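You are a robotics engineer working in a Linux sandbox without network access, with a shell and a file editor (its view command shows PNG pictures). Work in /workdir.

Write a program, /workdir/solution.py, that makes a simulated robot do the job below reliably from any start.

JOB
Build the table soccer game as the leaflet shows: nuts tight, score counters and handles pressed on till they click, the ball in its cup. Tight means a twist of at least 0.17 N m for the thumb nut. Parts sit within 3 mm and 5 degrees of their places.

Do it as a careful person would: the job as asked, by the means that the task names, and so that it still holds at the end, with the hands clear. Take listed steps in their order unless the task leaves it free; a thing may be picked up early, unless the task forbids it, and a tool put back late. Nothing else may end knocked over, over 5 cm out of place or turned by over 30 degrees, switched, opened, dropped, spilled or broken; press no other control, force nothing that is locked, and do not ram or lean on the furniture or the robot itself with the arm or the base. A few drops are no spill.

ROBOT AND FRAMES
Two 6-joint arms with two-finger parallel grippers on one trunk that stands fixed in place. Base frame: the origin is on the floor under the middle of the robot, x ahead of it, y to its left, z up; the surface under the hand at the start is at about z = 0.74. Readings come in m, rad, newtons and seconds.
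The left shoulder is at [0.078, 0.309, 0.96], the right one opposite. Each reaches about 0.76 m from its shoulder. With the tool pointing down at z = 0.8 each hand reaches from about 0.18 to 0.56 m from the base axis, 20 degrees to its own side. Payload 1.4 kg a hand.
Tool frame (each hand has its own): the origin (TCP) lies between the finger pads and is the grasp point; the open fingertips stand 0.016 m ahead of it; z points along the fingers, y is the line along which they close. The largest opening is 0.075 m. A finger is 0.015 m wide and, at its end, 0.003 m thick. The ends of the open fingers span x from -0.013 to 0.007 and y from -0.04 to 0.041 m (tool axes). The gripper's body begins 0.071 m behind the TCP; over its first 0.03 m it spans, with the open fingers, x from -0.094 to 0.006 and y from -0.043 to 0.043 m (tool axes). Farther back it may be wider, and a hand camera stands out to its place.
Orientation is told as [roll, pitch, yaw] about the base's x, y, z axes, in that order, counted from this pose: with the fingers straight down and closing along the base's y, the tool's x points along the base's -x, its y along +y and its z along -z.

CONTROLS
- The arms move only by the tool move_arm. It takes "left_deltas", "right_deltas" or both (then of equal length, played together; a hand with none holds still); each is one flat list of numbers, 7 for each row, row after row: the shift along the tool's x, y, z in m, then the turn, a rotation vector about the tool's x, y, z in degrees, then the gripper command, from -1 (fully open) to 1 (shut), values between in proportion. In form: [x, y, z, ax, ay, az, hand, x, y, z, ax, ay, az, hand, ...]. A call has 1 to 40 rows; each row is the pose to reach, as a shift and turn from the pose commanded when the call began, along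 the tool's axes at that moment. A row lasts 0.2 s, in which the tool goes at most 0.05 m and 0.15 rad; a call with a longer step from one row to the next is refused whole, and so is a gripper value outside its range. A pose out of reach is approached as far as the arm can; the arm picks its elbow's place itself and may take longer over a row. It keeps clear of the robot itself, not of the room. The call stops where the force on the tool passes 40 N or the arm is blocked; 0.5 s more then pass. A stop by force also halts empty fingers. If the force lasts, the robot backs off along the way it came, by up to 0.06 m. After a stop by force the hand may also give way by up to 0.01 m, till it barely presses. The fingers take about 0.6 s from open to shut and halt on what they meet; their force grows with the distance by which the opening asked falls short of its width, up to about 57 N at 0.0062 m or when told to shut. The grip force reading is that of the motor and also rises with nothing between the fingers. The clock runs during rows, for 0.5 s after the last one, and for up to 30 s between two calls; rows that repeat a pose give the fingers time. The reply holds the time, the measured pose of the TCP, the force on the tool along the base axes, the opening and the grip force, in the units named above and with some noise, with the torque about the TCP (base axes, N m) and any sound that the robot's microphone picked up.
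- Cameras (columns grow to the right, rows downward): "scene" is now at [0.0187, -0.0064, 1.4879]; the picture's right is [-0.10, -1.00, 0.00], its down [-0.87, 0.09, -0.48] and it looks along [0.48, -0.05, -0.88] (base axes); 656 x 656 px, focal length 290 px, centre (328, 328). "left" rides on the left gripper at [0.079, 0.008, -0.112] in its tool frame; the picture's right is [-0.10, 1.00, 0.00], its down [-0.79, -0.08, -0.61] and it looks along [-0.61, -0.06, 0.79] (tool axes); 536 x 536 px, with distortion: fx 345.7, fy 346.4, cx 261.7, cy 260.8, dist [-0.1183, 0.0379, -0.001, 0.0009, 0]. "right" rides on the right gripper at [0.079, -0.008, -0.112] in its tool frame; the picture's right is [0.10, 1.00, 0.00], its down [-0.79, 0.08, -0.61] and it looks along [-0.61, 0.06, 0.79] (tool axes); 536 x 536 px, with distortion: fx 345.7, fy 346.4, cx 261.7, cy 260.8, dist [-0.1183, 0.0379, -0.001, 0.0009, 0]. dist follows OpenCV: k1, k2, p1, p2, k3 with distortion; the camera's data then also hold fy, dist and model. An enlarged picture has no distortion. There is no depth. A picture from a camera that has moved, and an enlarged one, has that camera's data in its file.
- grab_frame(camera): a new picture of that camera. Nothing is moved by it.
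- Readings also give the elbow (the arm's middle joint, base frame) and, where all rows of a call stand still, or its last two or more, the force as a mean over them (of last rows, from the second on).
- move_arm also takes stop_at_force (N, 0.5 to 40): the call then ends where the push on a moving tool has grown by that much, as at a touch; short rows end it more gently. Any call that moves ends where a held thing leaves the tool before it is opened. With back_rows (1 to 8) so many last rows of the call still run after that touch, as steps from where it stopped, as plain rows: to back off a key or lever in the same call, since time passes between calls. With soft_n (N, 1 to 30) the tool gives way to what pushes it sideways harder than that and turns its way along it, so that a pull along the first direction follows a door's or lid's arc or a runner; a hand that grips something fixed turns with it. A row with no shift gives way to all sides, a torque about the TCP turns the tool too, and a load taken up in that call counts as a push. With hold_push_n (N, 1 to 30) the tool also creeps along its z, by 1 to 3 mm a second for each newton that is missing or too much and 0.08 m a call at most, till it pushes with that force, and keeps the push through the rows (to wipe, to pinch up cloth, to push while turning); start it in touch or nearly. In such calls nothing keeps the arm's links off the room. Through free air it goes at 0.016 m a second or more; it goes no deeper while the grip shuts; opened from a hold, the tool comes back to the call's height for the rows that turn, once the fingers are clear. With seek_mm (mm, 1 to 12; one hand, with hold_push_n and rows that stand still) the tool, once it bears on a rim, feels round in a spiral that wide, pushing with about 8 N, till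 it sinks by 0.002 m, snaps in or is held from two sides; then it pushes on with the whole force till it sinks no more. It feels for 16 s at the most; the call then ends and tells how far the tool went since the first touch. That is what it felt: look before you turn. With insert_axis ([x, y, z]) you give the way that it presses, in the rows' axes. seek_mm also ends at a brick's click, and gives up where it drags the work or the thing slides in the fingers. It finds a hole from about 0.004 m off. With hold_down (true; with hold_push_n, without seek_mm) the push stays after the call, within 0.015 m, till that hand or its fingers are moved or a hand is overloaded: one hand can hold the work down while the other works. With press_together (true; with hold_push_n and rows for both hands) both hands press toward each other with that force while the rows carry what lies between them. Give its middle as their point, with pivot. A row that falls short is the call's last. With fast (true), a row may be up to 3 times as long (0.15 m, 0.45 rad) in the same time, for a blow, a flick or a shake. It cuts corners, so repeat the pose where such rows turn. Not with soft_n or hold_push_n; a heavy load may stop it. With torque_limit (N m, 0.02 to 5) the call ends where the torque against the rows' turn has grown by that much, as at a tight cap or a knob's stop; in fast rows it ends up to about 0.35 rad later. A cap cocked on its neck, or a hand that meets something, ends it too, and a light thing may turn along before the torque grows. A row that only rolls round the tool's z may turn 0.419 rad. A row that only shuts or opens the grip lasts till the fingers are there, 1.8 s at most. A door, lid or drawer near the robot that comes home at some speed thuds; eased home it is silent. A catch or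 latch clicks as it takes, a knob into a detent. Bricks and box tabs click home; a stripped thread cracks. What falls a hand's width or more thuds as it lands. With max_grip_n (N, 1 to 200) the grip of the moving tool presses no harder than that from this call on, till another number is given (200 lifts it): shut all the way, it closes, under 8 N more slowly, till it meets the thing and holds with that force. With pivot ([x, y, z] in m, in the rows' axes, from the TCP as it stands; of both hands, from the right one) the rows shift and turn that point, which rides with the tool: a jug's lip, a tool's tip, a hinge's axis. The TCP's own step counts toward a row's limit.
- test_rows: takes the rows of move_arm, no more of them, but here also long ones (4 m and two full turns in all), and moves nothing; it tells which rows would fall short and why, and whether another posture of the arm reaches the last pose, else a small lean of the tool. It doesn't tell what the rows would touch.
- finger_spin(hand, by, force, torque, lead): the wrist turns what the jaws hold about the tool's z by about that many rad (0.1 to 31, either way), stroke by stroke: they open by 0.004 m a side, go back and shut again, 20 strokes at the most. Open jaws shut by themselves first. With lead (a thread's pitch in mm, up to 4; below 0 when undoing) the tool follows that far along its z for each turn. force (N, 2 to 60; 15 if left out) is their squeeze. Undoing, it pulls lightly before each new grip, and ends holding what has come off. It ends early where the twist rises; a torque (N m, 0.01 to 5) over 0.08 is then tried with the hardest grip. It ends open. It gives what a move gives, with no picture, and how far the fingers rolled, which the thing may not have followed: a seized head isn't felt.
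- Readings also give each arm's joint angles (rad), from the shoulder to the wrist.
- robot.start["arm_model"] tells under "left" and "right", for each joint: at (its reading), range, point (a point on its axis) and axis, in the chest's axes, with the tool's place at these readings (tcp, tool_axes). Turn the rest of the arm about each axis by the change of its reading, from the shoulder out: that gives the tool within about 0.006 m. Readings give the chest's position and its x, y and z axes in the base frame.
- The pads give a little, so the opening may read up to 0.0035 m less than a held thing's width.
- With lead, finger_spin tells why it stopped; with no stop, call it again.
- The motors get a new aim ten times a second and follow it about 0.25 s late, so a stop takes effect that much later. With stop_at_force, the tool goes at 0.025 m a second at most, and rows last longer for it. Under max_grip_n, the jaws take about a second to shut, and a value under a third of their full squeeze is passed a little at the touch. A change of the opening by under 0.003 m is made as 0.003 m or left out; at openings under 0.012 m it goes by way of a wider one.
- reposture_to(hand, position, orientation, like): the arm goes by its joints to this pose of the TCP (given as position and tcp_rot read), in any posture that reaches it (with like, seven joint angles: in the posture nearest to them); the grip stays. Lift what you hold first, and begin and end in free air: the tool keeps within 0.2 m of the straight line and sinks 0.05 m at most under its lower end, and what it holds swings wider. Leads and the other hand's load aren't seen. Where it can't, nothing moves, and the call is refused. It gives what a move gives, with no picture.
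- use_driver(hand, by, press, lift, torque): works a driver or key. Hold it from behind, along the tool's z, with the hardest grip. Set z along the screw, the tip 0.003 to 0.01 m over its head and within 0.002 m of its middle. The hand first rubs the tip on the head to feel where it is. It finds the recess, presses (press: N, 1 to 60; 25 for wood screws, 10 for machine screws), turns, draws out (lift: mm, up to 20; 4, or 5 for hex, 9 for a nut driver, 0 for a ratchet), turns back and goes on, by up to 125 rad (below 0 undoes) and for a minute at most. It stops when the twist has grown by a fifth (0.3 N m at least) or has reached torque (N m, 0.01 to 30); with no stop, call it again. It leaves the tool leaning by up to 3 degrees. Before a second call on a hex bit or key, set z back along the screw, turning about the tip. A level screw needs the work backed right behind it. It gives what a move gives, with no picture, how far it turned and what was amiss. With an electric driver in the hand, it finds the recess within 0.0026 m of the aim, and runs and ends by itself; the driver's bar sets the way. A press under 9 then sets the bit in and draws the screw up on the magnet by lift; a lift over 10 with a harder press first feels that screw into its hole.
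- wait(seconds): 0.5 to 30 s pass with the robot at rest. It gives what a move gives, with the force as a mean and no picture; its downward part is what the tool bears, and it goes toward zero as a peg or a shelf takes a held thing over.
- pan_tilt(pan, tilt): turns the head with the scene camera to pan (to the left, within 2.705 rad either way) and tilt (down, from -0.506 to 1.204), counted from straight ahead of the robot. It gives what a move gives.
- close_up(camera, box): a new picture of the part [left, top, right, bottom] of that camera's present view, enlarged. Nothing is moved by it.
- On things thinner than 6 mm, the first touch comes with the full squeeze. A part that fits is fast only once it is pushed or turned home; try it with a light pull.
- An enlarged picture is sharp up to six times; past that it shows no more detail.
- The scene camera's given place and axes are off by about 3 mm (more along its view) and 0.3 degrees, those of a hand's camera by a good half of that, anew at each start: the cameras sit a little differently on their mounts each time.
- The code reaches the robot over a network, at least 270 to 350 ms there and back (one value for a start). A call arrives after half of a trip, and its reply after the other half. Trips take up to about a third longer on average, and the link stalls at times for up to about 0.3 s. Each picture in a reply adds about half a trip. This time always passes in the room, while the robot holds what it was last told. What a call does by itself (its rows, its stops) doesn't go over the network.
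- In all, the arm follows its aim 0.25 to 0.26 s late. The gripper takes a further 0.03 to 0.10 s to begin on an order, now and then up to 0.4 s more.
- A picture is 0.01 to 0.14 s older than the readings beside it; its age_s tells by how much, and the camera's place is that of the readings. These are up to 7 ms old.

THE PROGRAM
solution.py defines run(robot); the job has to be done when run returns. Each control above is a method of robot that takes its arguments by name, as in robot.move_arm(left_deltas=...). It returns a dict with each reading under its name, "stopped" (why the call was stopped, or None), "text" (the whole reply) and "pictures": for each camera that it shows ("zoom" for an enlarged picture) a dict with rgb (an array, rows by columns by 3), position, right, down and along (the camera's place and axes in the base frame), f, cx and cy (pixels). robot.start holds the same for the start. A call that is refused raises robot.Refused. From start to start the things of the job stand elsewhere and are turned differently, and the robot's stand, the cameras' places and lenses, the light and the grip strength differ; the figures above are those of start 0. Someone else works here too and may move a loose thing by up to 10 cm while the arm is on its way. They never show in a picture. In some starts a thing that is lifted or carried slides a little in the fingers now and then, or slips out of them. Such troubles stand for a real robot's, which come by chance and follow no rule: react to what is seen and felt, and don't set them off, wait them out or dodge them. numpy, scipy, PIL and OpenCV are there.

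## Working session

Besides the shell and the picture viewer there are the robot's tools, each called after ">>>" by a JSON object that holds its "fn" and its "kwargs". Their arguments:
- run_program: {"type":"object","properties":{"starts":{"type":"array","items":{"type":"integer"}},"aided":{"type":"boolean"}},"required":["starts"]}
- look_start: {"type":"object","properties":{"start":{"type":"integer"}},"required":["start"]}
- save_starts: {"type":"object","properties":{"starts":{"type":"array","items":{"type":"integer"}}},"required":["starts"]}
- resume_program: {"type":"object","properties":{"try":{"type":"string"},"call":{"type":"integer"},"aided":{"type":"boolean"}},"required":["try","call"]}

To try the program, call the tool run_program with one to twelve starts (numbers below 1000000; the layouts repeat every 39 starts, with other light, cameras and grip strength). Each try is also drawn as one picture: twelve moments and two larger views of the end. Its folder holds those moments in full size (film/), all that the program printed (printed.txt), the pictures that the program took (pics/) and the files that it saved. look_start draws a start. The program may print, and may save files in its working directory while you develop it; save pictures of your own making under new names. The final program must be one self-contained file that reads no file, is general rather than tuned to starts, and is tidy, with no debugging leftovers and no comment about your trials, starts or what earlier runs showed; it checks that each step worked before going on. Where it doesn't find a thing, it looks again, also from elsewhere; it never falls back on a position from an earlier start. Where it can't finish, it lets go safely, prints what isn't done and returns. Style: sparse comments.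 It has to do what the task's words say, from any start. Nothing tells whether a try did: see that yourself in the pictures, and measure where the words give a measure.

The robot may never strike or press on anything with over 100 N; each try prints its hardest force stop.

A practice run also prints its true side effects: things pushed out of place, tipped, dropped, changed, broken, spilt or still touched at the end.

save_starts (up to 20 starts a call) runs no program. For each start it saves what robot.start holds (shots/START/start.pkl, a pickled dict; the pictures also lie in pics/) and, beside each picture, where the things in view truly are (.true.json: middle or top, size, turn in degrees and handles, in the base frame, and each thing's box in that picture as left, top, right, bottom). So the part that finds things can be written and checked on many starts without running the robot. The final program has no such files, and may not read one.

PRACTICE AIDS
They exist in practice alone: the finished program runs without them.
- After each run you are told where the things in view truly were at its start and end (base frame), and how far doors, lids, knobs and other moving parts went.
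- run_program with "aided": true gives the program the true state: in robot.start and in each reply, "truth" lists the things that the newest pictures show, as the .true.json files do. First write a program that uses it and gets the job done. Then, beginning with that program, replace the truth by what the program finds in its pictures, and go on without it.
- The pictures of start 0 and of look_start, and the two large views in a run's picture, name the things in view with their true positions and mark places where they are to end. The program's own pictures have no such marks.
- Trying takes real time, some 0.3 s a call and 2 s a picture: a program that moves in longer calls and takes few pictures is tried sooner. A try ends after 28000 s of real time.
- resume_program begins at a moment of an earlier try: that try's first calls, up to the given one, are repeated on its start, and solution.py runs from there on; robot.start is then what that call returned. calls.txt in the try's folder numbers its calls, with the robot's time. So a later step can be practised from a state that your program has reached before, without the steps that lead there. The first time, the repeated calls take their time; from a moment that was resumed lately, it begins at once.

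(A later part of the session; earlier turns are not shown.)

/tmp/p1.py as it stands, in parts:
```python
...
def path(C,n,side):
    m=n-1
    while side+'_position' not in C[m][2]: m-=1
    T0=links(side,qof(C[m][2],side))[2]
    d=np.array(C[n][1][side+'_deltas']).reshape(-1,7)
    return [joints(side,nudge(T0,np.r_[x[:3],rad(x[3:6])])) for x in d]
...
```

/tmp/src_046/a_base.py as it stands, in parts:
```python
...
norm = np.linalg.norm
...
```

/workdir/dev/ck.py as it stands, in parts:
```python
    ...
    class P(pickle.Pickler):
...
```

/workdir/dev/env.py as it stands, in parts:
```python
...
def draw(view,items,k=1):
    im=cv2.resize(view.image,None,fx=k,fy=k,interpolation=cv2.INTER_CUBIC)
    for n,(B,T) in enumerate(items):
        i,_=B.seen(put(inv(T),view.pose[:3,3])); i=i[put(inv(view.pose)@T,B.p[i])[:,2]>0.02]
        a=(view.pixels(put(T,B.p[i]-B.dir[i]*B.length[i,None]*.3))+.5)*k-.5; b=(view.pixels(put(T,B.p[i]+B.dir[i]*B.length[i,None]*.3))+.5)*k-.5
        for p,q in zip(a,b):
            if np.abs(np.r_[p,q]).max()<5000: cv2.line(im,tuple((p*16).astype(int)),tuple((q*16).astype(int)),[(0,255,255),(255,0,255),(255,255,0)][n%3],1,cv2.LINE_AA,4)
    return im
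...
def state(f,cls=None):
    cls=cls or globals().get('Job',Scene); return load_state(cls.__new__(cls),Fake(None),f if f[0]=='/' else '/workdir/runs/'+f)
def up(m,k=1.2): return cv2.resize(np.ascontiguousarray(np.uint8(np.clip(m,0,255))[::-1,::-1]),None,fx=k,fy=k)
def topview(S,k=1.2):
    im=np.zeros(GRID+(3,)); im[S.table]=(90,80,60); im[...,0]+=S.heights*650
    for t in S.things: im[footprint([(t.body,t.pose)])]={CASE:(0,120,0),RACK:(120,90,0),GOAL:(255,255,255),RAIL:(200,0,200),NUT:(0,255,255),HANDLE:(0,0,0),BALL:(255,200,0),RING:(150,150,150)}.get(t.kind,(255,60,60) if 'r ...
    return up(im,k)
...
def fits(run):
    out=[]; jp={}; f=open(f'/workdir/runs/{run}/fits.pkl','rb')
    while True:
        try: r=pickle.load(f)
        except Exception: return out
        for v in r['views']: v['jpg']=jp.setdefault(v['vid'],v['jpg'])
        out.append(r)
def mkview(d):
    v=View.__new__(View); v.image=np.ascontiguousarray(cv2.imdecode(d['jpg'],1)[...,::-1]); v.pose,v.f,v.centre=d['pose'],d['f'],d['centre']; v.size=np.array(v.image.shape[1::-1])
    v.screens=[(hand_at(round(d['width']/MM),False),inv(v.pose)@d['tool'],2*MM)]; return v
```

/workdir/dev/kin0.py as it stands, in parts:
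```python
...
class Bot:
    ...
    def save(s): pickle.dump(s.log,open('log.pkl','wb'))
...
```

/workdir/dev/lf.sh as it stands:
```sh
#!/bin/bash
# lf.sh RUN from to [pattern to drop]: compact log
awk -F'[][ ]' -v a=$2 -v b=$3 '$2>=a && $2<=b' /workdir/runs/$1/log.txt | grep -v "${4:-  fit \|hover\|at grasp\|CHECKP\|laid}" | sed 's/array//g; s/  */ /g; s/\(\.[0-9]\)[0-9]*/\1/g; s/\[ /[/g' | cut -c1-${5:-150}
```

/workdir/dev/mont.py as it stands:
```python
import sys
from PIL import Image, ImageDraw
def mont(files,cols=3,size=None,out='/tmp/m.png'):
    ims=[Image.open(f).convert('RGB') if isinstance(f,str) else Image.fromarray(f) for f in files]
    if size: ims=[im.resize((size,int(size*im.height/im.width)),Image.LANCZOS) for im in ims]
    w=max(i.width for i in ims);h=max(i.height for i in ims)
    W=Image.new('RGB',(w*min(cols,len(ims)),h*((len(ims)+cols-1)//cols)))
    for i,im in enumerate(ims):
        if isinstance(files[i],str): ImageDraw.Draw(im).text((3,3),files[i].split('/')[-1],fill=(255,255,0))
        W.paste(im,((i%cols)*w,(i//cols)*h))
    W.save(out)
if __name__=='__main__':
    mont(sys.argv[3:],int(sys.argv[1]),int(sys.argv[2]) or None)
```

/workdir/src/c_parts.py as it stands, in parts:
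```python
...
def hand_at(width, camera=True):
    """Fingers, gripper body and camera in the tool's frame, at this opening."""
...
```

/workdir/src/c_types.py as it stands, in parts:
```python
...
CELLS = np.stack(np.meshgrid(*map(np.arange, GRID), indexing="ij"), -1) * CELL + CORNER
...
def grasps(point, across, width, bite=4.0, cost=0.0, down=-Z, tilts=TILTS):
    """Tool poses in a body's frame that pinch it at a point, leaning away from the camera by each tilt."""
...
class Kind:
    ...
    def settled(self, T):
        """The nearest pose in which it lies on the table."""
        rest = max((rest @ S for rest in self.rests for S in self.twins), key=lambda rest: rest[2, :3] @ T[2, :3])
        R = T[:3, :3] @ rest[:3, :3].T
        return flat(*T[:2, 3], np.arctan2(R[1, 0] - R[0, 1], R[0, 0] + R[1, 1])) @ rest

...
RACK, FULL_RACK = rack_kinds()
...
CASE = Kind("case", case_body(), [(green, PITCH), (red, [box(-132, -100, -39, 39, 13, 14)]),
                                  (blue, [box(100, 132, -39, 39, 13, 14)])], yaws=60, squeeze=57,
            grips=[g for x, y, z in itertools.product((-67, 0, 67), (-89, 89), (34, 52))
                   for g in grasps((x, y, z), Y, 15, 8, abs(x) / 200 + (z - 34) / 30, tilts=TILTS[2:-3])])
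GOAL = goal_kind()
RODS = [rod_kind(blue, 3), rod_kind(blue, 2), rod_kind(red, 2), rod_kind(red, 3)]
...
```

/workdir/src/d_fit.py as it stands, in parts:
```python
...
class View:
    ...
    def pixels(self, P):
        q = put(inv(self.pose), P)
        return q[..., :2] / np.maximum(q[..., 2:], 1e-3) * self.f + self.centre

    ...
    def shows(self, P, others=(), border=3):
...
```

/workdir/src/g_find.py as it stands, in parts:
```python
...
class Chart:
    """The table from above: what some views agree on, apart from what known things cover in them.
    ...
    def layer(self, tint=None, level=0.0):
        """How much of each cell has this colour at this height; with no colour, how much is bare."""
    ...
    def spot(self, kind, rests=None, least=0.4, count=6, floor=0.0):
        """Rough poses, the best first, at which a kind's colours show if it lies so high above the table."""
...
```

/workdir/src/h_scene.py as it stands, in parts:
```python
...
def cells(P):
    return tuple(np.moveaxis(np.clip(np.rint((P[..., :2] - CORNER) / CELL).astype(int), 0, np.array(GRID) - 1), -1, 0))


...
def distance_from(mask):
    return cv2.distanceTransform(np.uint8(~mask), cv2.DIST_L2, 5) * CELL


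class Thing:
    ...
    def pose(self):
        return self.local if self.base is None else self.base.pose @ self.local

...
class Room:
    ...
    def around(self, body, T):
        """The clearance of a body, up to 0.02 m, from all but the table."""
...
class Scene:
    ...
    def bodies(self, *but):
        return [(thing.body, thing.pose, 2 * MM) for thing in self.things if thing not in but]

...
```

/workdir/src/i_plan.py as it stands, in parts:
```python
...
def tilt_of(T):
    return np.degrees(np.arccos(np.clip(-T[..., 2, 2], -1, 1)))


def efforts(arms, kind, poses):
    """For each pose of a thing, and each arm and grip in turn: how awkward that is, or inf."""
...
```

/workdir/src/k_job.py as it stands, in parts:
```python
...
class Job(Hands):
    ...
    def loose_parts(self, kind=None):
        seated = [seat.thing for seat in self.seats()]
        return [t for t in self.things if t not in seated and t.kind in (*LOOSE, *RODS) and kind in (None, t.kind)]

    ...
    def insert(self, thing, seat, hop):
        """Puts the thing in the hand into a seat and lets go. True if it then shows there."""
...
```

>>> {"fn": "run_program", "kwargs": {"starts": [61,57,58,62]}}

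```text
start 61: the program ran to its end; ended at 977 s after 412 calls; force stops 0; side effects: none; picture: runs/047_start61/film.png
truly, at the start (base frame, m): soccer game case middle [0.409, -0.195, 0.781], turned -90.0 degrees; red defense rod middle [0.355, 0.391, 0.776], turned -86.0 degrees; blue attack rod middle [0.351, 0.301, 0.776], turned -94.0 degrees; red attack rod middle [0.357, 0.436, 0.776], turned -94.0 degrees; blue defense rod middle [0.353, 0.346, 0.776], turned -86.0 degrees; goal middle [0.26, -0.367, 0.76], turned 3.0 degrees; side rail middle [0.35, 0.215, 0.746], turned -101.0 degrees; goal middle [0.511, -0.358, 0.76], turned 161.0 degrees; side rail middle [0.345, -0.437, 0.746], turned -84.0 degrees; small ball middle [0.195, -0.318, 0.751], turned 71.0 degrees; rod handle middle [0.234, 0.009, 0.75], turned 156.0 degrees; thumb nut middle [0.381, -0.01, 0.746], turned 125.0 degrees; rod handle middle [0.306, 0.05, 0.75], turned -1.0 degrees; thumb nut middle [0.572, 0.163, 0.746], turned 107.0 degrees; rod handle middle [0.323, -0.045, 0.75], turned -168.0 degrees; thumb nut middle [0.196, -0.095, 0.746], turned 50.0 degrees
truly, at the end (base frame, m): soccer game case middle [0.463, -0.06, 0.781], turned -75.0 degrees; red defense rod middle [0.355, 0.391, 0.776], turned -86.0 degrees; blue attack rod middle [0.351, 0.301, 0.776], turned -94.0 degrees; red attack rod middle [0.357, 0.436, 0.776], turned -94.0 degrees; blue defense rod middle [0.353, 0.346, 0.776], turned -86.0 degrees; goal middle [0.614, -0.02, 0.774], turned -75.0 degrees; side rail middle [0.392, 0.193, 0.746], turned -75.0 degrees; goal middle [0.317, -0.101, 0.774], turned 105.0 degrees; side rail middle [0.483, -0.416, 0.746], turned -89.0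 degrees; small ball middle [0.324, -0.169, 0.788], turned 9.0 degrees; rod handle middle [0.234, 0.009, 0.75], turned 156.0 degrees; thumb nut middle [0.253, -0.355, 0.746], turned -99.0 degrees; rod handle middle [0.306, 0.05, 0.75], turned -1.0 degrees; thumb nut middle [0.572, 0.163, 0.746], turned 107.0 degrees; rod handle middle [0.379, 0.107, 0.751], turned 76.0 degrees; thumb nut middle [0.257, 0.225, 0.746], turned -75.0 degrees
not done: []

start 57: the program ran to its end; ended at 319 s after 151 calls; force stops 0; side effects: none; picture: runs/047_start57/film.png
truly, at the start (base frame, m): soccer game case middle [0.509, -0.195, 0.781], turned -90.0 degrees; red defense rod middle [0.559, 0.397, 0.776], turned -76.0 degrees; blue attack rod middle [0.544, 0.308, 0.776], turned -86.0 degrees; red attack rod middle [0.567, 0.441, 0.776], turned -86.0 degrees; blue defense rod middle [0.551, 0.352, 0.776], turned -76.0 degrees; goal middle [0.298, -0.226, 0.76], turned 98.0 degrees; side rail middle [0.438, 0.236, 0.746], turned -91.0 degrees; goal middle [0.411, -0.373, 0.76], turned -108.0 degrees; side rail middle [0.622, -0.523, 0.746], turned -106.0 degrees; small ball middle [0.618, -0.353, 0.751], turned 74.0 degrees; rod handle middle [0.323, 0.055, 0.75], turned -166.0 degrees; thumb nut middle [0.632, 0.076, 0.746], turned -123.0 degrees; rod handle middle [0.397, 0.042, 0.75], turned 11.0 degrees; thumb nut middle [0.554, 0.089, 0.746], turned 95.0 degrees; rod handle middle [0.463, -0.051, 0.75], turned 158.0 degrees; thumb nut middle [0.397, -0.056, 0.746], turned -173.0 degrees
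truly, at the end (base frame, m): soccer game case middle [0.417, -0.205, 0.781], turned -109.0 degrees; red defense rod middle [0.559, 0.397, 0.776], turned -76.0 degrees; blue attack rod middle [0.544, 0.308, 0.776], turned -86.0 degrees; red attack rod middle [0.567, 0.441, 0.776], turned -86.0 degrees; blue defense rod middle [0.551, 0.352, 0.776], turned -76.0 degrees; goal middle [0.273, -0.154, 0.774], turned 71.0 degrees; side rail middle [0.438, 0.236, 0.746], turned -91.0 degrees; goal middle [0.564, -0.256, 0.774], turned -109.0 degrees; side rail middle [0.622, -0.523, 0.746], turned -106.0 degrees; small ball middle [0.618, -0.353, 0.751], turned 74.0 degrees; rod handle middle [0.323, 0.055, 0.75], turned -166.0 degrees; thumb nut middle [0.632, 0.076, 0.746], turned -123.0 degrees; thumb nut middle [0.554, 0.089, 0.746], turned 95.0 degrees; rod handle middle [0.463, -0.051, 0.75], turned 158.0 degrees; rod handle middle [0.469, 0.046, 0.75], turned -2.0 degrees; thumb nut middle [0.589, 0.002, 0.746], turned 91.0 degrees
not done: []

start 58: the program ran to its end; ended at 833 s after 356 calls; force stops 0; side effects: none; picture: runs/047_start58/film.png
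truly, at the start (base frame, m): soccer game case middle [0.402, -0.153, 0.781], turned -90.0 degrees; blue attack rod middle [0.344, 0.355, 0.776], turned -93.0 degrees; blue defense rod middle [0.343, 0.4, 0.776], turned -84.0 degrees; goal middle [0.292, -0.465, 0.76], turned -33.0 degrees; side rail middle [0.361, 0.224, 0.746], turned -61.0 degrees; goal middle [0.224, -0.302, 0.76], turned -31.0 degrees; side rail middle [0.339, -0.397, 0.746], turned 90.0 degrees; thumb nut middle [0.31, 0.009, 0.746], turned -93.0 degrees; rod handle middle [0.239, 0.043, 0.75], turned -1.0 degrees; thumb nut middle [0.252, 0.107, 0.746], turned -33.0 degrees; rod handle middle [0.457, 0.019, 0.75], turned 171.0 degrees; thumb nut middle [0.479, 0.095, 0.746], turned -141.0 degrees; rod handle middle [0.393, 0.089, 0.75], turned 26.0 degrees; thumb nut middle [0.261, -0.018, 0.746], turned -80.0 degrees; red score counter middle [0.566, 0.007, 0.747], turned -16.0 degrees; blue score counter middle [0.591, 0.295, 0.747], turned 93.0 degrees
truly, at the end (base frame, m): soccer game case middle [0.451, -0.056, 0.781], turned -79.0 degrees; blue attack rod middle [0.344, 0.355, 0.776], turned -93.0 degrees; blue defense rod middle [0.343, 0.4, 0.776], turned -84.0 degrees; goal middle [0.301, -0.086, 0.774], turned 102.0 degrees; side rail middle [0.361, 0.224, 0.746], turned -61.0 degrees; goal middle [0.603, -0.026, 0.774], turned -79.0 degrees; side rail middle [0.339, -0.397, 0.746], turned 90.0 degrees; small ball middle [0.304, -0.154, 0.788], turned 70.0 degrees; thumb nut middle [0.248, -0.463, 0.746], turned 118.0 degrees; rod handle middle [0.239, 0.043, 0.75], turned -1.0 degrees; thumb nut middle [0.252, 0.107, 0.746], turned -33.0 degrees; rod handle middle [0.337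, -0.464, 0.75], turned 74.0 degrees; thumb nut middle [0.479, 0.095, 0.746], turned -141.0 degrees; rod handle middle [0.393, 0.089, 0.75], turned 26.0 degrees; thumb nut middle [0.323, -0.316, 0.746], turned 130.0 degrees; red score counter middle [0.465, 0.165, 0.747], turned -1.0 degrees
goal: test drop
not done: []

start 62: the program ran to its end; ended at 716 s after 333 calls; force stops 0; side effects: none; picture: runs/047_start62/film.png
truly, at the start (base frame, m): soccer game case middle [0.432, -0.18, 0.781], turned -92.0 degrees; red defense rod middle [0.47, 0.378, 0.776], turned -38.0 degrees; blue attack rod middle [0.451, 0.29, 0.776], turned -46.0 degrees; red attack rod middle [0.48, 0.422, 0.776], turned -46.0 degrees; blue defense rod middle [0.46, 0.334, 0.776], turned -38.0 degrees; goal middle [0.363, -0.349, 0.76], turned -175.0 degrees; side rail middle [0.387, 0.213, 0.746], turned -87.0 degrees; goal middle [0.316, -0.515, 0.76], turned -170.0 degrees; side rail middle [0.539, -0.431, 0.746], turned -83.0 degrees; small ball middle [0.292, -0.334, 0.751], turned -24.0 degrees; rod handle middle [0.383, 0.115, 0.75], turned -170.0 degrees; thumb nut middle [0.297, 0.001, 0.746], turned -171.0 degrees; rod handle middle [0.352, -0.02, 0.75], turned -5.0 degrees; thumb nut middle [0.626, 0.153, 0.746], turned -48.0 degrees; rod handle middle [0.412, 0.031, 0.75], turned 167.0 degrees; thumb nut middle [0.528, 0.142, 0.746], turned -48.0 degrees
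truly, at the end (base frame, m): soccer game case middle [0.417, -0.171, 0.781], turned -116.0 degrees; red defense rod middle [0.47, 0.378, 0.776], turned -38.0 degrees; blue attack rod middle [0.451, 0.29, 0.776], turned -46.0 degrees; red attack rod middle [0.48, 0.422, 0.776], turned -46.0 degrees; blue defense rod middle [0.46, 0.334, 0.776], turned -38.0 degrees; goal middle [0.472, -0.15, 0.769], turned 111.0 degrees; side rail middle [0.387, 0.213, 0.746], turned -87.0 degrees; goal middle [0.316, -0.515, 0.76], turned -170.0 degrees; side rail middle [0.539, -0.431, 0.746], turned -83.0 degrees; small ball middle [0.292, -0.334, 0.751], turned -24.0 degrees; rod handle middle [0.383, 0.115, 0.75], turned -170.0 degrees; thumb nut middle [0.297, 0.001, 0.746], turned -171.0 degrees; rod handle middle [0.265, -0.262, 0.75], turned -164.0 degrees; thumb nut middle [0.626, 0.153, 0.746], turned -48.0 degrees; rod handle middle [0.412, 0.031, 0.75], turned 167.0 degrees; thumb nut middle [0.528, 0.142, 0.746], turned -48.0 degrees
goal: test drop
goal: it cannot be brought to its place
goal: it cannot be brought to its place
goal: it cannot be brought to its place
goal: it cannot be brought to its place
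goal: it cannot be brought to its place
goal: it cannot be brought to its place
goal: it cannot be brought to its place
goal: it cannot be brought to its place
GAVE UP Trouble('the goal could not be fitted')
not done: ['goal', 'goal']
```

```bash
cd /workdir; dev/lf.sh 047_start62 60 140 "fit case\|hover\|at grasp\|CHECKP\|laid" 130 | head -20; ls runs/047_start62/*.pkl; cat > /tmp/c5.py <<'E'
import sys; sys.path.insert(0,'/workdir/dev')
from env import *
import env
env.log=lambda *a: print(*a)
S=state(sorted(glob.glob('/workdir/runs/047_start62/state*.pkl'))[-1])
for t in S.loose_parts(GOAL):
    print(t.base is S.case,t.doubts,t.faced,(t.local[:3]@np.diag([1,1,1,1000])).round(2))
    room=S.room(t); start=t.pose if t.base else t.kind.settled(t.pose)
    e=efforts(S.arms,t.kind,start[None])[0]; n=len(t.kind.grasps)
    print([(i//n,round(float(e[i]),1),int(tilt_of(start@t.kind.grasps[i%n])),round(room.around(hand_at(66),start@t.kind.grasps[i%n])*1000)) for i in np.argsort(e)[:12] if np.isfinite(e[i])])
E
OMP_NUM_THREADS=1 python3 /tmp/c5.py
```

```text
[63 140s] found thumb nut [518.5 132.4] 0 0.6
[63 140s] found handle [374.2 108.3] 10 0.5
[63 140s] found thumb nut [617.5 140.9] 0 0.5
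[63 140s] found handle [336.2 -27.1] 174 0.5
[63 140s] found side rail [379.5 207.5] 2 0.5
[63 140s] found red score counter [557.5 75.4] -96 0.5
[63 140s] found ring [439.9 -376.5] 0 0.5
[63 140s] found goal [341.7 -359.0] -86 0.4
[63 140s] found handle [397.5 23.7] 165 0.4
[63 140s] found ball [271.5 -342.4] 0 0.4
[63 140s] found thumb nut [213.7 -9.0] 0 0.4
[63 140s] found blue score counter [525.1 -14.4] -98 0.4
[63 140s] found thumb nut [281.8 -4.0] 0 0.4
[63 140s] found handle [474.7 47.3 ] 9 0.3
[63 140s] route goal 1 hops 3.0 right 8 checks [262.1 -181.7] tilts 7.0 7.0
[66 159s] fit goal [-0.3 1.8 -0.0 0.2 0.0 -0.2] 0.9 = 0.5 1.5 110
[66 159s] face goal 1.0 False
[66 159s] route goal 1 hops 3.0 right 8 checks [262.1 -181.7] tilts 7.0 7.0
[68 165s] fit goal [-0.2 -1.2 -0.1 -0.4 -0.3 0.4] 0.9 = 0.6 1.5 92
[72 172s] fit goal [-0.3 0.8 -0.1 0. 0.0 0.0] 0.9 = 0.6 1.5 97
runs/047_start62/fits.pkl
runs/047_start62/state0063.pkl
runs/047_start62/state0324.pkl
runs/047_start62/tape00.pkl
runs/047_start62/tape01.pkl
runs/047_start62/tape02.pkl
True 1 False [[ 0.06 -0.62 -0.78 52.04]
 [ 0.04  0.78 -0.62 31.42]
 [ 1.    0.    0.07  5.69]]
[(np.int64(1), 1.6, 4, -10), (np.int64(1), 1.6, 10, -4), (np.int64(1), 2.0, 25, -4), (np.int64(1), 2.9, 40, -9)]
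```

```bash
cd /workdir; grep "goal\|TROUBLE\|TEST" runs/047_start62/log.txt | sed 's/array//g; s/  */ /g; s/\(\.[0-9][0-9]\)[0-9]*/\1/g; s/\[ /[/g' | cut -c1-120 | awk -F'[][ ]' '$2<=63 || $2>78' | head -36
```

```text
[63 140s] found goal [341.73 -359.06] -86 0.49
[63 140s] route goal 1 hops 3.0 right 8 checks [262.11 -181.77] tilts 7.0 7.0
[108 258s] offer goal [466.01 -160.58 752.94] 34 0.32 0.32 True
[112 279s] fit goal [-6.96 -2.71 -3.39 -0.65 -1.23 -0.1 ] 0.59 = 0.7 0.49 82
[112 279s] found goal [469.8 -161.14 745.69] 32 0.32
[114 283s] TROUBLE it cannot be brought to its place
[116 286s] stand goal 0.2 [425. -220.] -18 [4.05 0.02]
[145 344s] TROUBLE it cannot be brought to its place
[147 347s] stand goal 0.2 [465. -220.] -30 [8.01 0.01]
[173 398s] TROUBLE it cannot be brought to its place
[175 401s] stand goal 0.2 [490. -250.] -42 [3.95 0.02]
[201 452s] TROUBLE it cannot be brought to its place
[203 455s] stand goal 0.2 [495. -200.] -42 [7.96 0.04]
[226 501s] TROUBLE it cannot be brought to its place
[228 504s] stand goal 0.8 [430. -200.] -42 [4.05 0.01]
[269 596s] TROUBLE it cannot be brought to its place
[271 599s] stand goal 0.2 [445. -170.] -27 [8.01 0.01]
[297 649s] TROUBLE it cannot be brought to its place
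[299 652s] stand goal 0.2 [405. -180.] -27 [4.03 0.1 ]
[324 701s] TROUBLE it cannot be brought to its place
[324 701s] GAVE UP the goal could not be fitted 
[333 716s] END ['goal', 'goal']
```

```bash
cd /workdir; cat > /tmp/c6.py <<'E'
import sys; sys.path.insert(0,'/workdir/dev')
from env import *
import env
env.log=lambda *a: print(*a)
S=state('047_start62/state0063.pkl'); S.things=[t for t in S.things if t.kind in (CASE,RACK,*RODS)]
chart=Chart(S.album,S.bodies()); p=np.array([.295,-.525,.76]); ims=[]
print([(round(float(l),2),(T[:2,3]*1000).round()) for l,T in chart.spot(GOAL,[0],.05,200) if norm(T[:2,3]-p[:2])<.05], S.table[cells(p)], distance_from(S.table)[cells(p)])
for i,v in enumerate(S.album):
    if v.shows(p[None],S.bodies())[0]:
        c=v.pixels(p).astype(int); h=int(.07*v.f/norm(p-v.pose[:3,3])); ims.append(cv2.resize(np.pad(v.image,[(300,300),(300,300),(0,0)])[c[1]+300-h:c[1]+300+h,c[0]+300-h:c[0]+300+h],(300,300)))
ims=ims[:3]+[topview(S,.8)]
F=[r for r in fits('047_start62') if r['kind']=='goal' and 105<r['n']<115]
for r in F:
    for d in r['views']: ims.append(draw(mkview(d),[(GOAL.body,r['pose']),(GOAL.body,r['T0'])],1.3))
mont(ims,3,450)
E
OMP_NUM_THREADS=1 python3 /tmp/c6.py
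```

```text
[(0.68, array([ 300., -525.]))] False 0.085
```

View /tmp/m.png

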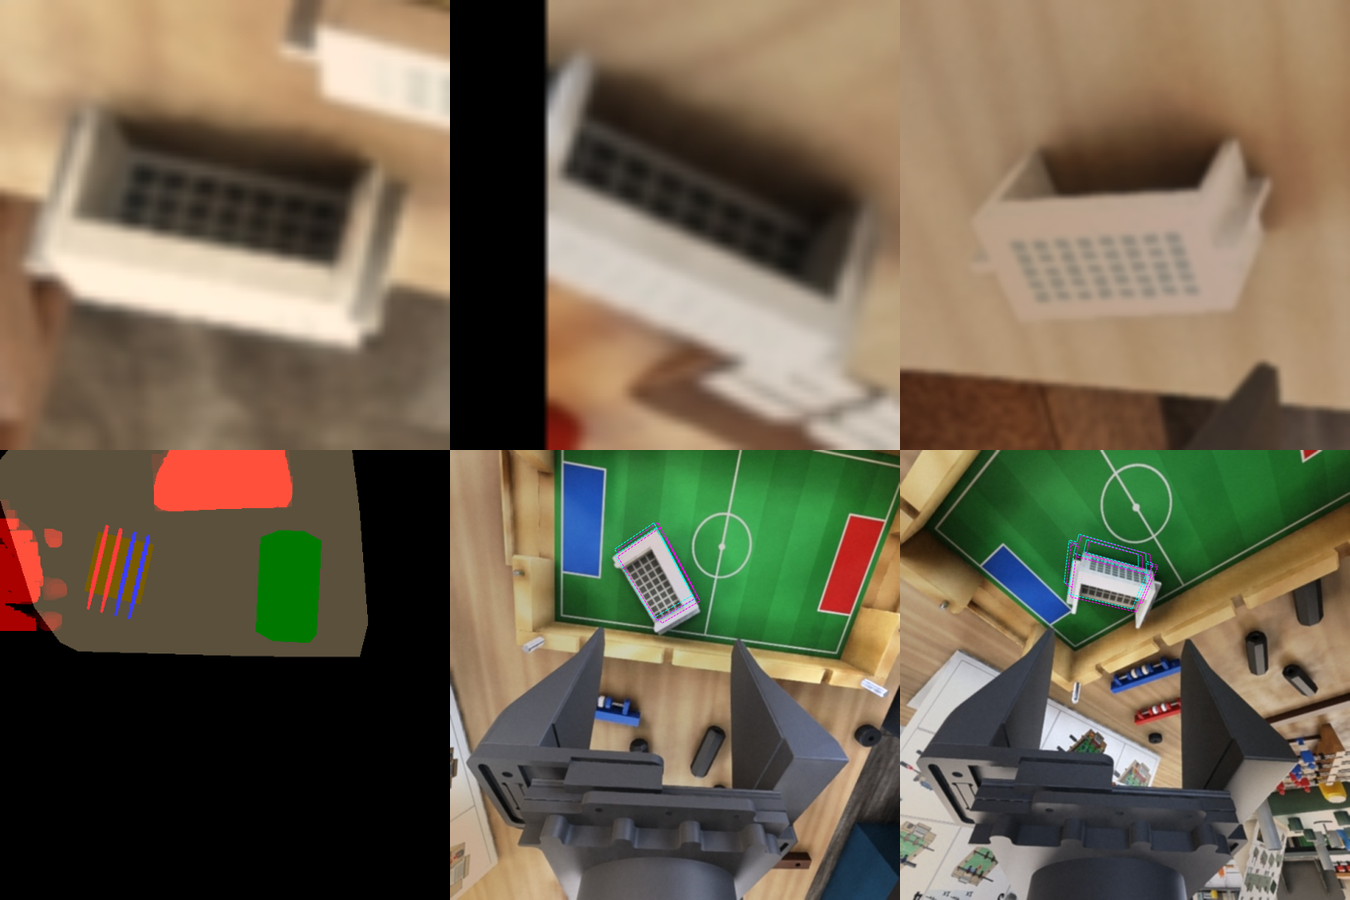

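```bash
cd /workdir; cat > /tmp/c7.py <<'E'
import sys; sys.path.insert(0,'/workdir/dev')
from env import *
ims=[]; out=[]
for d in sorted(glob.glob('/workdir/runs/04[247]_start*')):
    S=state(sorted(glob.glob(d+'/state*.pkl'))[0]); P=CELLS[S.table]; band=P[(P[:,0]>.33)&(P[:,0]<.45)]
    out.append('%s:%d/%d'%(os.path.basename(d)[9:],band[:,1].min()*1000,P[(P[:,1]>-.3)&(P[:,1]<0)][:,0].min()*1000))
    if os.path.basename(d) in sys.argv[1:]:
        S.things=[t for t in S.things if t.kind in (CASE,RACK,*RODS)]; chart=Chart(S.album,S.bodies()); L=chart.layer()
        col=np.dstack([chart.layer(lambda im,k=k: im[...,k]/1.) for k in range(3)])
        im=np.dstack([L*255,L*255,S.table*255]); ims+=[up(col,1.2),up(im,1.2)]
print(*out); Image.fromarray(np.vstack([np.hstack(ims[i:i+2]) for i in range(0,len(ims),2)])).save('/tmp/m.png')
E
OMP_NUM_THREADS=1 python3 /tmp/c7.py 047_start62 044_start23
```

```text
10:-580/270 11:-534/207 12:-492/245 13:-537/255 14:-549/202 17:-542/205 2:-537/202 4:-444/220 7:-529/205 9:-542/202 18:-585/265 19:-539/167 20:-537/200 21:-532/222 22:-592/150 23:-600/192 24:-542/205 25:-577/245 26:-607/192 49:-582/270 57:-585/265 58:-537/172 61:-477/152 62:-437/192
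```

View /tmp/m.png

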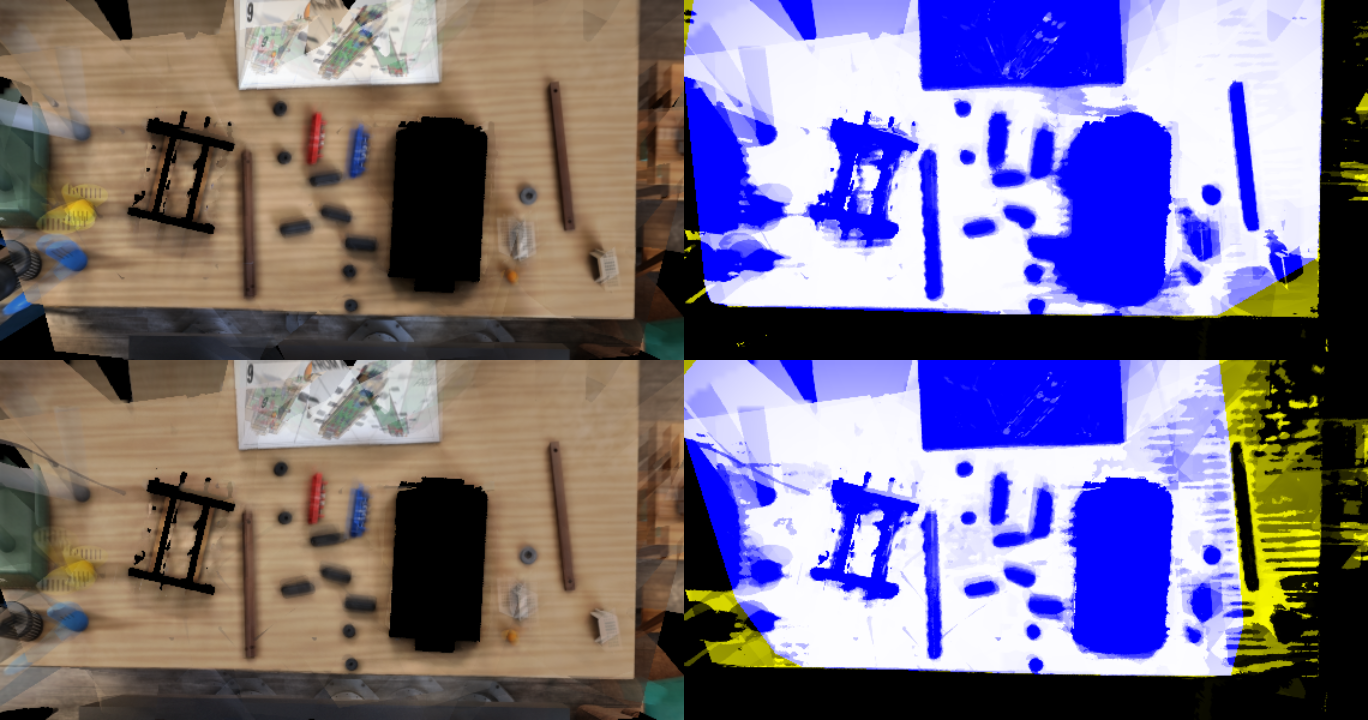

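```bash
cd /workdir; wc -l src/*; cat src/h_scene.py
```

```text
    71 src/a_base.py
    66 src/a_kin.py
    87 src/b_solid.py
    78 src/c_parts.py
    71 src/c_tints.py
   139 src/c_types.py
   216 src/d_fit.py
   335 src/e_arm.py
    80 src/f_calib.py
    84 src/g_find.py
   309 src/h_scene.py
   203 src/i_plan.py
   375 src/j_hands.py
   420 src/k_job.py
  2534 total
# ---------------------------------------------------------------- the scene

CRUISE = 0.11
PARK = {"left": frame((0.28, 0.42, 0.97), DOWN), "right": frame((0.28, -0.42, 0.97), DOWN)}
REACH = np.minimum(*(norm(CELLS - base[:2], axis=2) for base in BASE.values()))
CRAMPED = CELLS[..., 0] < 0.2
BLOCK = Body([box(-150, 150, -95, 95, -1, 58)], step=100)


def cells(P):
    return tuple(np.moveaxis(np.clip(np.rint((P[..., :2] - CORNER) / CELL).astype(int), 0, np.array(GRID) - 1), -1, 0))


def footprint(bodies):
    mask = np.zeros(GRID, np.uint8)
    for body, T, *_ in bodies:
        cv2.fillConvexPoly(mask, cv2.convexHull(np.int32((put(T, body.corners)[:, 1::-1] - CORNER[::-1]) / CELL + 0.5)), 1)
    return mask > 0


def distance_from(mask):
    return cv2.distanceTransform(np.uint8(~mask), cv2.DIST_L2, 5) * CELL


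class Thing:
    """A body whose pose is kept relative to what carries it: a hand, another thing or nothing."""

    def __init__(self, kind, pose, base=None):
        self.kind, self.body = kind, kind.body
        self.move(pose, base)
        self.gripped = self.rested = None
        self.faced, self.fast, self.stuck, self.doubts = kind not in (GOAL, HANDLE), False, False, 0

    def move(self, pose, base=None):
        self.base, self.local = base, pose if base is None else inv(base.pose) @ pose

    @property
    def pose(self):
        return self.local if self.base is None else self.base.pose @ self.local

    def box(self, margin=0.0):
        return put(self.pose, list(itertools.product(*zip(self.body.low - margin, self.body.high + margin))))


class Room:
    """What a hand or a part could run into, and the hand poses at which something went amiss."""

    def __init__(self, things, heights, misses):
        self.things, self.heights, self.misses = [(t.body, inv(t.pose), t.box(0.02)) for t in things], heights, misses
        self.points = np.concatenate([put(t.pose, t.body.p) for t in things])

    def missed(self, W):
        return sum(norm(W[:3, 3] - M[:3, 3]) < 0.025 and norm(W[:3, :3] - M[:3, :3]) < 0.4 for M in self.misses)

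    def around(self, body, T):
        """The clearance of a body, up to 0.02 m, from all but the table."""
        P = put(T, np.r_[body.p, body.corners])
        tall = self.heights[cells(P)]
        least = np.min(P[:, 2] - TABLE - tall, initial=0.02, where=tall > 0)
        for other, back, bounds in self.things:
            near = P[np.all((P > bounds.min(0)) & (P < bounds.max(0)), 1)]
            if len(near):
                least = min(least, other.distance(put(back, near)).min())
        near = put(inv(T), self.points[self.points[:, 2] > P[:, 2].min() - 0.01])
        near = near[np.all((near > body.low - 0.02) & (near < body.high + 0.02), 1)]
        return min(least, body.distance(near).min()) if len(near) else least

    def over(self, body, T):
        """The clearance of a body that is lifted from here."""
        return min(self.around(body, shifted(T, Z * rise)) for rise in (0.02, 0.04, 0.06))


class Scene:
    """What is known of the table, and the ways to move over it and learn more."""

    def __init__(self, robot):
        self.arms = self.left, self.right = Arm(robot, "left"), Arm(robot, "right")
        self.calibration = Calibration(self.arms)
        self.things, self.album, self.misses, self.ghosts = [], [], [], []
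        self.table = CELLS[..., 0] > 0.15
        self.heights = np.float32((CELLS[..., 0] > 0.7) | (CELLS[..., 1] > 0.52)) * 0.22

    def other(self, arm):
        return self.right if arm is self.left else self.left

    def bodies(self, *but):
        return [(thing.body, thing.pose, 2 * MM) for thing in self.things if thing not in but]

    def room(self, *but):
        return Room([thing for thing in self.things if thing not in but], self.heights, self.misses)

    def look(self, arm, points=None):
        picture = arm.snap(points)
        screens = [(hand_at(round(arm.width / MM), False), arm.pose, 2 * MM), *self.other(arm).bulk()]
        view = View(picture, arm.pose @ arm.eye, screens, self.bodies(), self.table, arm.shade)
        view.arm, view.q, arm.shade = arm, arm.q, view.shade
        return view

    def headroom(self, T, points, skyline=None):
        """How far these points of the tool stay above a skyline, or above the cruising height and all that is tall."""
        P = put(T, points)
        least = np.maximum(CRUISE, self.heights[cells(P)] + 0.02) if skyline is None else skyline[cells(P)]
        return (P[:, 2] - TABLE - least).min()

    def skyline(self, load):
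        """The heights at which a load is carried: clear of all things, yet low, so that a slip does little harm."""
        slopes = [thing.box()[:, 2].max() - TABLE - np.maximum(distance_from(footprint([(thing.body, thing.pose)])) - 0.02, 0)
                  for thing in self.things if thing is not load]
        return np.max([self.heights + 0.008, *slopes], 0) + 0.022

    def load(self, arm):
        """What a hand should be holding, if anything."""
        return next((thing for thing in self.things if thing.base is arm), None)

    def travel(self, arm, T, rest=2, alone=True):
        """Up, across and down to a pose; if alone, with the other arm out of the way."""
        def raised(T):
            for _ in range(2):
                T = arm.lifted(T, max(extra - self.headroom(T, points, skyline), 0))
            return T

        if alone:
            self.park(self.other(arm))
        load, points, skyline, pace = self.load(arm), np.r_[arm.hand.corners, arm.hand.p[::3]], None, 1.0
        if load:
            points, skyline = np.r_[points, put(load.local, load.body.p[::3])], self.skyline(load)
            pace = 0.35 if load.kind is BALL else 0.75
        for extra in (0, 0.04):
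            if not arm.exact:
                arm.glide(raised(arm.pose))
                arm.anchor()
            A, A2, B2 = arm.pose, raised(arm.pose), raised(T)
            poses = np.array([raised(arm.pose_at(q)) for q in np.linspace(*map(arm.reading_for, (A2, B2)), 18)])
            heights = poses[:, 2, 3]
            dips = np.minimum(np.maximum.accumulate(heights), np.maximum.accumulate(heights[::-1])[::-1]) - heights
            path = arm.paced([arm.reading_for(arm.lifted(*lift)) for lift in zip(poses, dips)], pace)
            if norm(gap(A, A2)) > 0.003:
                path = arm.paced(arm.shaft(A, A2), pace) + path
            if norm(gap(T, B2)) > 0.003:
                path += arm.paced(arm.shaft(T, B2)[::-1], pace)
            if arm.follow(path, rest=rest):
                return
            if load and not arm.holding():
                raise Trouble(f"the {load.kind.name} was dropped")
        raise Trouble("a move was cut short")

    def visit(self, arm, T):
        """Takes an empty hand toward a viewpoint, and looks from where it has got to."""
        arm.opening = OPEN
        with contextlib.suppress(Trouble):
            self.travel(arm, T)
        return self.look(arm)

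    def park(self, arm):
        if norm(gap(arm.pose, PARK[arm.side])[:3]) > 0.05:
            self.travel(arm, PARK[arm.side], 0, False)

    def nearest(self, point):
        return sorted(self.arms, key=lambda arm: norm(BASE[arm.side] - point) + 0.2 * norm(arm.pose[:3, 3] - point))

    def overlook(self, point, distance, count=1, arms=None, slants=(0, 15, 30, 45, 55)):
        """Takes an empty hand to look at a point, from so many sides."""
        views = []
        for farther, arm in itertools.product((1, 1.4, 2), arms or self.nearest(point)):
            for T in arm.viewpoints(point, distance * farther, slants):
                apart = all(norm((T @ arm.eye - view.pose)[:3, 3]) > 0.4 * distance for view in views)
                if len(views) < count and apart and self.headroom(T, hand_at(75).corners) > -0.015:
                    views.append(self.visit(arm, T))
            if views:
                return views
        raise Trouble("a place cannot be looked at")

    # ------------------------------------------------------------ the first survey

    def discover(self, arm, kind, places):
        """Looks for a landmark from here, and then over each of these places."""
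        for place in [None, *places]:
            view = self.overlook(np.array([*place, TABLE]), 0.36, 1, [arm], (15, 30))[0] if place else self.look(arm)
            self.album.append(view)
            found = find_landmark(view, kind)
            if found.score > 0.6 and found.count > 250:
                thing = Thing(kind, found.pose)
                thing.mark = self.calibration.landmark(found.pose)
                self.things.append(thing)
                self.sighted(view, found, thing)
                return thing
        raise Trouble(f"the {kind.name} was not found")

    def sighted(self, view, found, landmark):
        self.calibration.add(view, found, landmark.mark)
        for thing in self.things:
            thing.move(self.calibration.pose(thing.mark))
        for view in self.album:
            view.pose = view.arm.pose_at(view.q) @ view.arm.eye

    def calibrate(self, arm, count):
        """Looks at the landmarks from the postures that tell most about the arm's errors."""
        calibration, done = self.calibration, []
        for _ in range(count):
            offers = []
            for thing, (distance, x) in itertools.product(self.things, ((0.25, -0.08), (0.3, 0.04), (0.38, 0), (0.45, 0))):
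                for T in arm.viewpoints(thing.pose[:3, 3] + [x, 0, 0.03], distance, (0, 20, 40, 55), range(-180, 180, 30)):
                    q = arm.reading_for(T)
                    if self.headroom(T, arm.hand.corners) > 0.03 and all(np.abs(q - p).max() > 0.35 for p in done):
                        A, noise = calibration.linear(arm, q, thing.pose, thing.mark)
                        news = np.linalg.solve(noise + loose(0.3, 0.1), A @ calibration.spread @ A.T)
                        offers.append((np.linalg.slogdet(np.eye(6) + news)[1] - 0.6 * np.abs(q - arm.q).max(), T, thing))
            if not offers:
                return
            _, T, thing = max(offers, key=lambda offer: offer[0])
            done.append(arm.reading_for(T))
            view = self.visit(arm, T)
            self.album.append(view)
            found = fit([view], thing.body, thing.pose, calibration.doubt(view, thing.pose, thing.mark))
            if found.score < 0.62:
                found = max(found, find_landmark(view, thing.kind), key=lambda f: f.score)
            if found.score > 0.6 and found.count > 150:
                self.sighted(view, found, thing)

    def sweep(self, arm, wanted, most, before=(), distance=0.31):
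        """Yields views that between them cover the wanted cells, as far as this arm can see them."""
        def covered(eye):
            q = put(inv(eye), P)
            far, (x, y) = norm(q, axis=1), q[:, :2].T / np.abs(q[:, 2])
            shown = (q[:, 2] > 0) & (np.abs(x) < 0.7) & (y > -0.72) & (y < -0.08) & (far < 0.47) & (eye[2, 3] - TABLE > 0.62 * far)
            q = put(back, P[shown])
            shown[shown] = BLOCK.inside(q) | ~BLOCK.hides(q, put(back, eye[:3, 3]), 0)
            return shown

        P, back = GROUND[::8, ::8][wanted[::8, ::8]], inv(self.case.pose)
        enough = min(12, 0.15 * len(P))
        for view in before:
            P = P[~covered(view.pose)]
        targets = np.unique(np.round(P / 0.1), axis=0) * [0.1, 0.1, 0] + Z * TABLE
        T = np.array([T for p in targets for T in arm.viewpoints(p, distance, (5, 25, 40), range(-180, 180, 45))
                      if self.headroom(T, arm.hand.corners) > 0.01])
        covers = np.array([covered(t @ arm.eye) for t in T])
        for _ in range(most if len(T) else 0):
            best = np.argmax(covers.sum(1) / (1.5 + np.abs(joints(arm.side, T) - arm.q).max(1)))
            if covers[best].sum() <= enough:
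                return
            covers = covers[:, ~covers[best]]
            yield self.visit(arm, T[best])

    def survey(self):
        wanted = self.table & (REACH < 0.76) & (np.abs(CELLS[..., 1]) < 0.62)
        self.park(self.left)
        self.case = self.discover(self.right, CASE, [(0.45, -0.15), (0.45, -0.35), (0.45, 0)])
        self.calibrate(self.right, 7)
        self.album += self.sweep(self.right, wanted & (CELLS[..., 1] < 0), 8, self.album)
        self.park(self.right)
        rack = self.discover(self.left, FULL_RACK, [(0.42, 0.42), (0.58, 0.42), (0.45, 0.2)])
        self.calibrate(self.left, 9)
        self.album += self.sweep(self.left, wanted, 8, self.album)
        self.rack = Thing(RACK, rack.pose)
        self.things = [self.case, self.rack]
        self.things += [Thing(kind, rack.pose @ frame(np.array([x, 0, 45]) * MM), self.rack) for kind, x in zip(RODS, RACKED)]
        chart = Chart(self.album, self.bodies())
        self.map_table(chart)
        self.collect(chart)
        self.map_heights(chart)

    def map_table(self, chart):
        clear = cv2.morphologyEx(np.uint8(chart.layer() > 0.7), cv2.MORPH_OPEN, np.ones((7, 7)))
        taken = footprint(self.bodies())
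        labels = cv2.connectedComponents(clear | (distance_from(taken) < 0.015), connectivity=4)[1]
        top = np.isin(labels, labels[taken]) & (clear > 0)
        self.table = cv2.fillConvexPoly(np.zeros(GRID, np.uint8), cv2.convexHull(np.argwhere(top)[:, ::-1].copy()), 1) > 0

    def map_heights(self, chart):
        """Carves the space over unexplained cells wherever a view looked through it at the bare table."""
        x, y = np.moveaxis(CELLS, -1, 0)
        margins = (x > 0.64) & (y > -0.45) | (x > 0.28) & (y > self.rack.pose[1, 3])
        solid = margins & (chart.layer() < 0.4) & (distance_from(footprint(self.bodies())) > 0.03)
        through = [cv2.erode(np.uint8(view.bare & free), np.ones((5, 5))) for view, free in zip(chart.views, chart.free)]
        heights = np.zeros(GRID, np.float32)
        for level in np.arange(0.02, 0.25, 0.02):
            for view, mask in zip(chart.views, through):
                if view.pose[2, 3] > TABLE + level + 0.03:
                    ahead = (GROUND + Z * level - view.pose[:3, 3]) @ view.pose[:3, 2] > 0.03
                    solid &= ~(ahead & (view.from_above(mask, level) > 0.9))
            heights[cv2.morphologyEx(np.uint8(solid), cv2.MORPH_OPEN, np.ones((5, 5))) > 0] = level + 0.02
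        self.heights = cv2.dilate(heights, np.ones((7, 7)))

    def candidates(self, chart, kind, count, barred, rests=None, floors=(0.0,)):
        """Things of a kind that a chart may show, each with its worth from 0 to 1."""
        offers, base = [], chart.base
        allowed = (distance_from(footprint([(base.body, base.pose)]) if base else self.table) < 0.01) & ~barred
        for floor in floors:
            spots = [spot for spot in chart.spot(kind, rests, 0.15 if kind is GOAL else 0.4, 200, floor) if allowed[cells(spot[1][:3, 3])]]
            for likeness, T in spots[:count * (1 + (kind is GOAL))]:
                found, overlap = chart.examine(kind, T)
                if found.score > (0.45 if base else 0.3) and overlap > 0.5:
                    worth = (0.6 if kind is GOAL else likeness) * found.score * overlap
                    offers.append((worth, Thing(kind, found.pose if base else kind.settled(found.pose), base)))
        return offers

    def collect(self, chart):
        """Adds the loose things that the first survey shows."""
        offers = [offer for kind, count in LOOSE.items() for offer in self.candidates(chart, kind, count + 14, REACH > 0.78, [0])]
        added = []
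        for worth, thing in sorted(offers, key=lambda offer: -offer[0]):
            own = footprint([(thing.body, thing.pose)])
            shared = (own & footprint([(t.body, t.pose) for t in added])).sum() / own.sum()
            if worth > 0.12 and shared < 0.25 and sum(t.kind is thing.kind for t in added) < LOOSE[thing.kind]:
                added.append(thing)
                log("found", thing.kind.name, thing.pose[:2, 3] * 1000, round(np.degrees(yaw_of(thing.pose))), round(worth, 2))
        self.things += added
```

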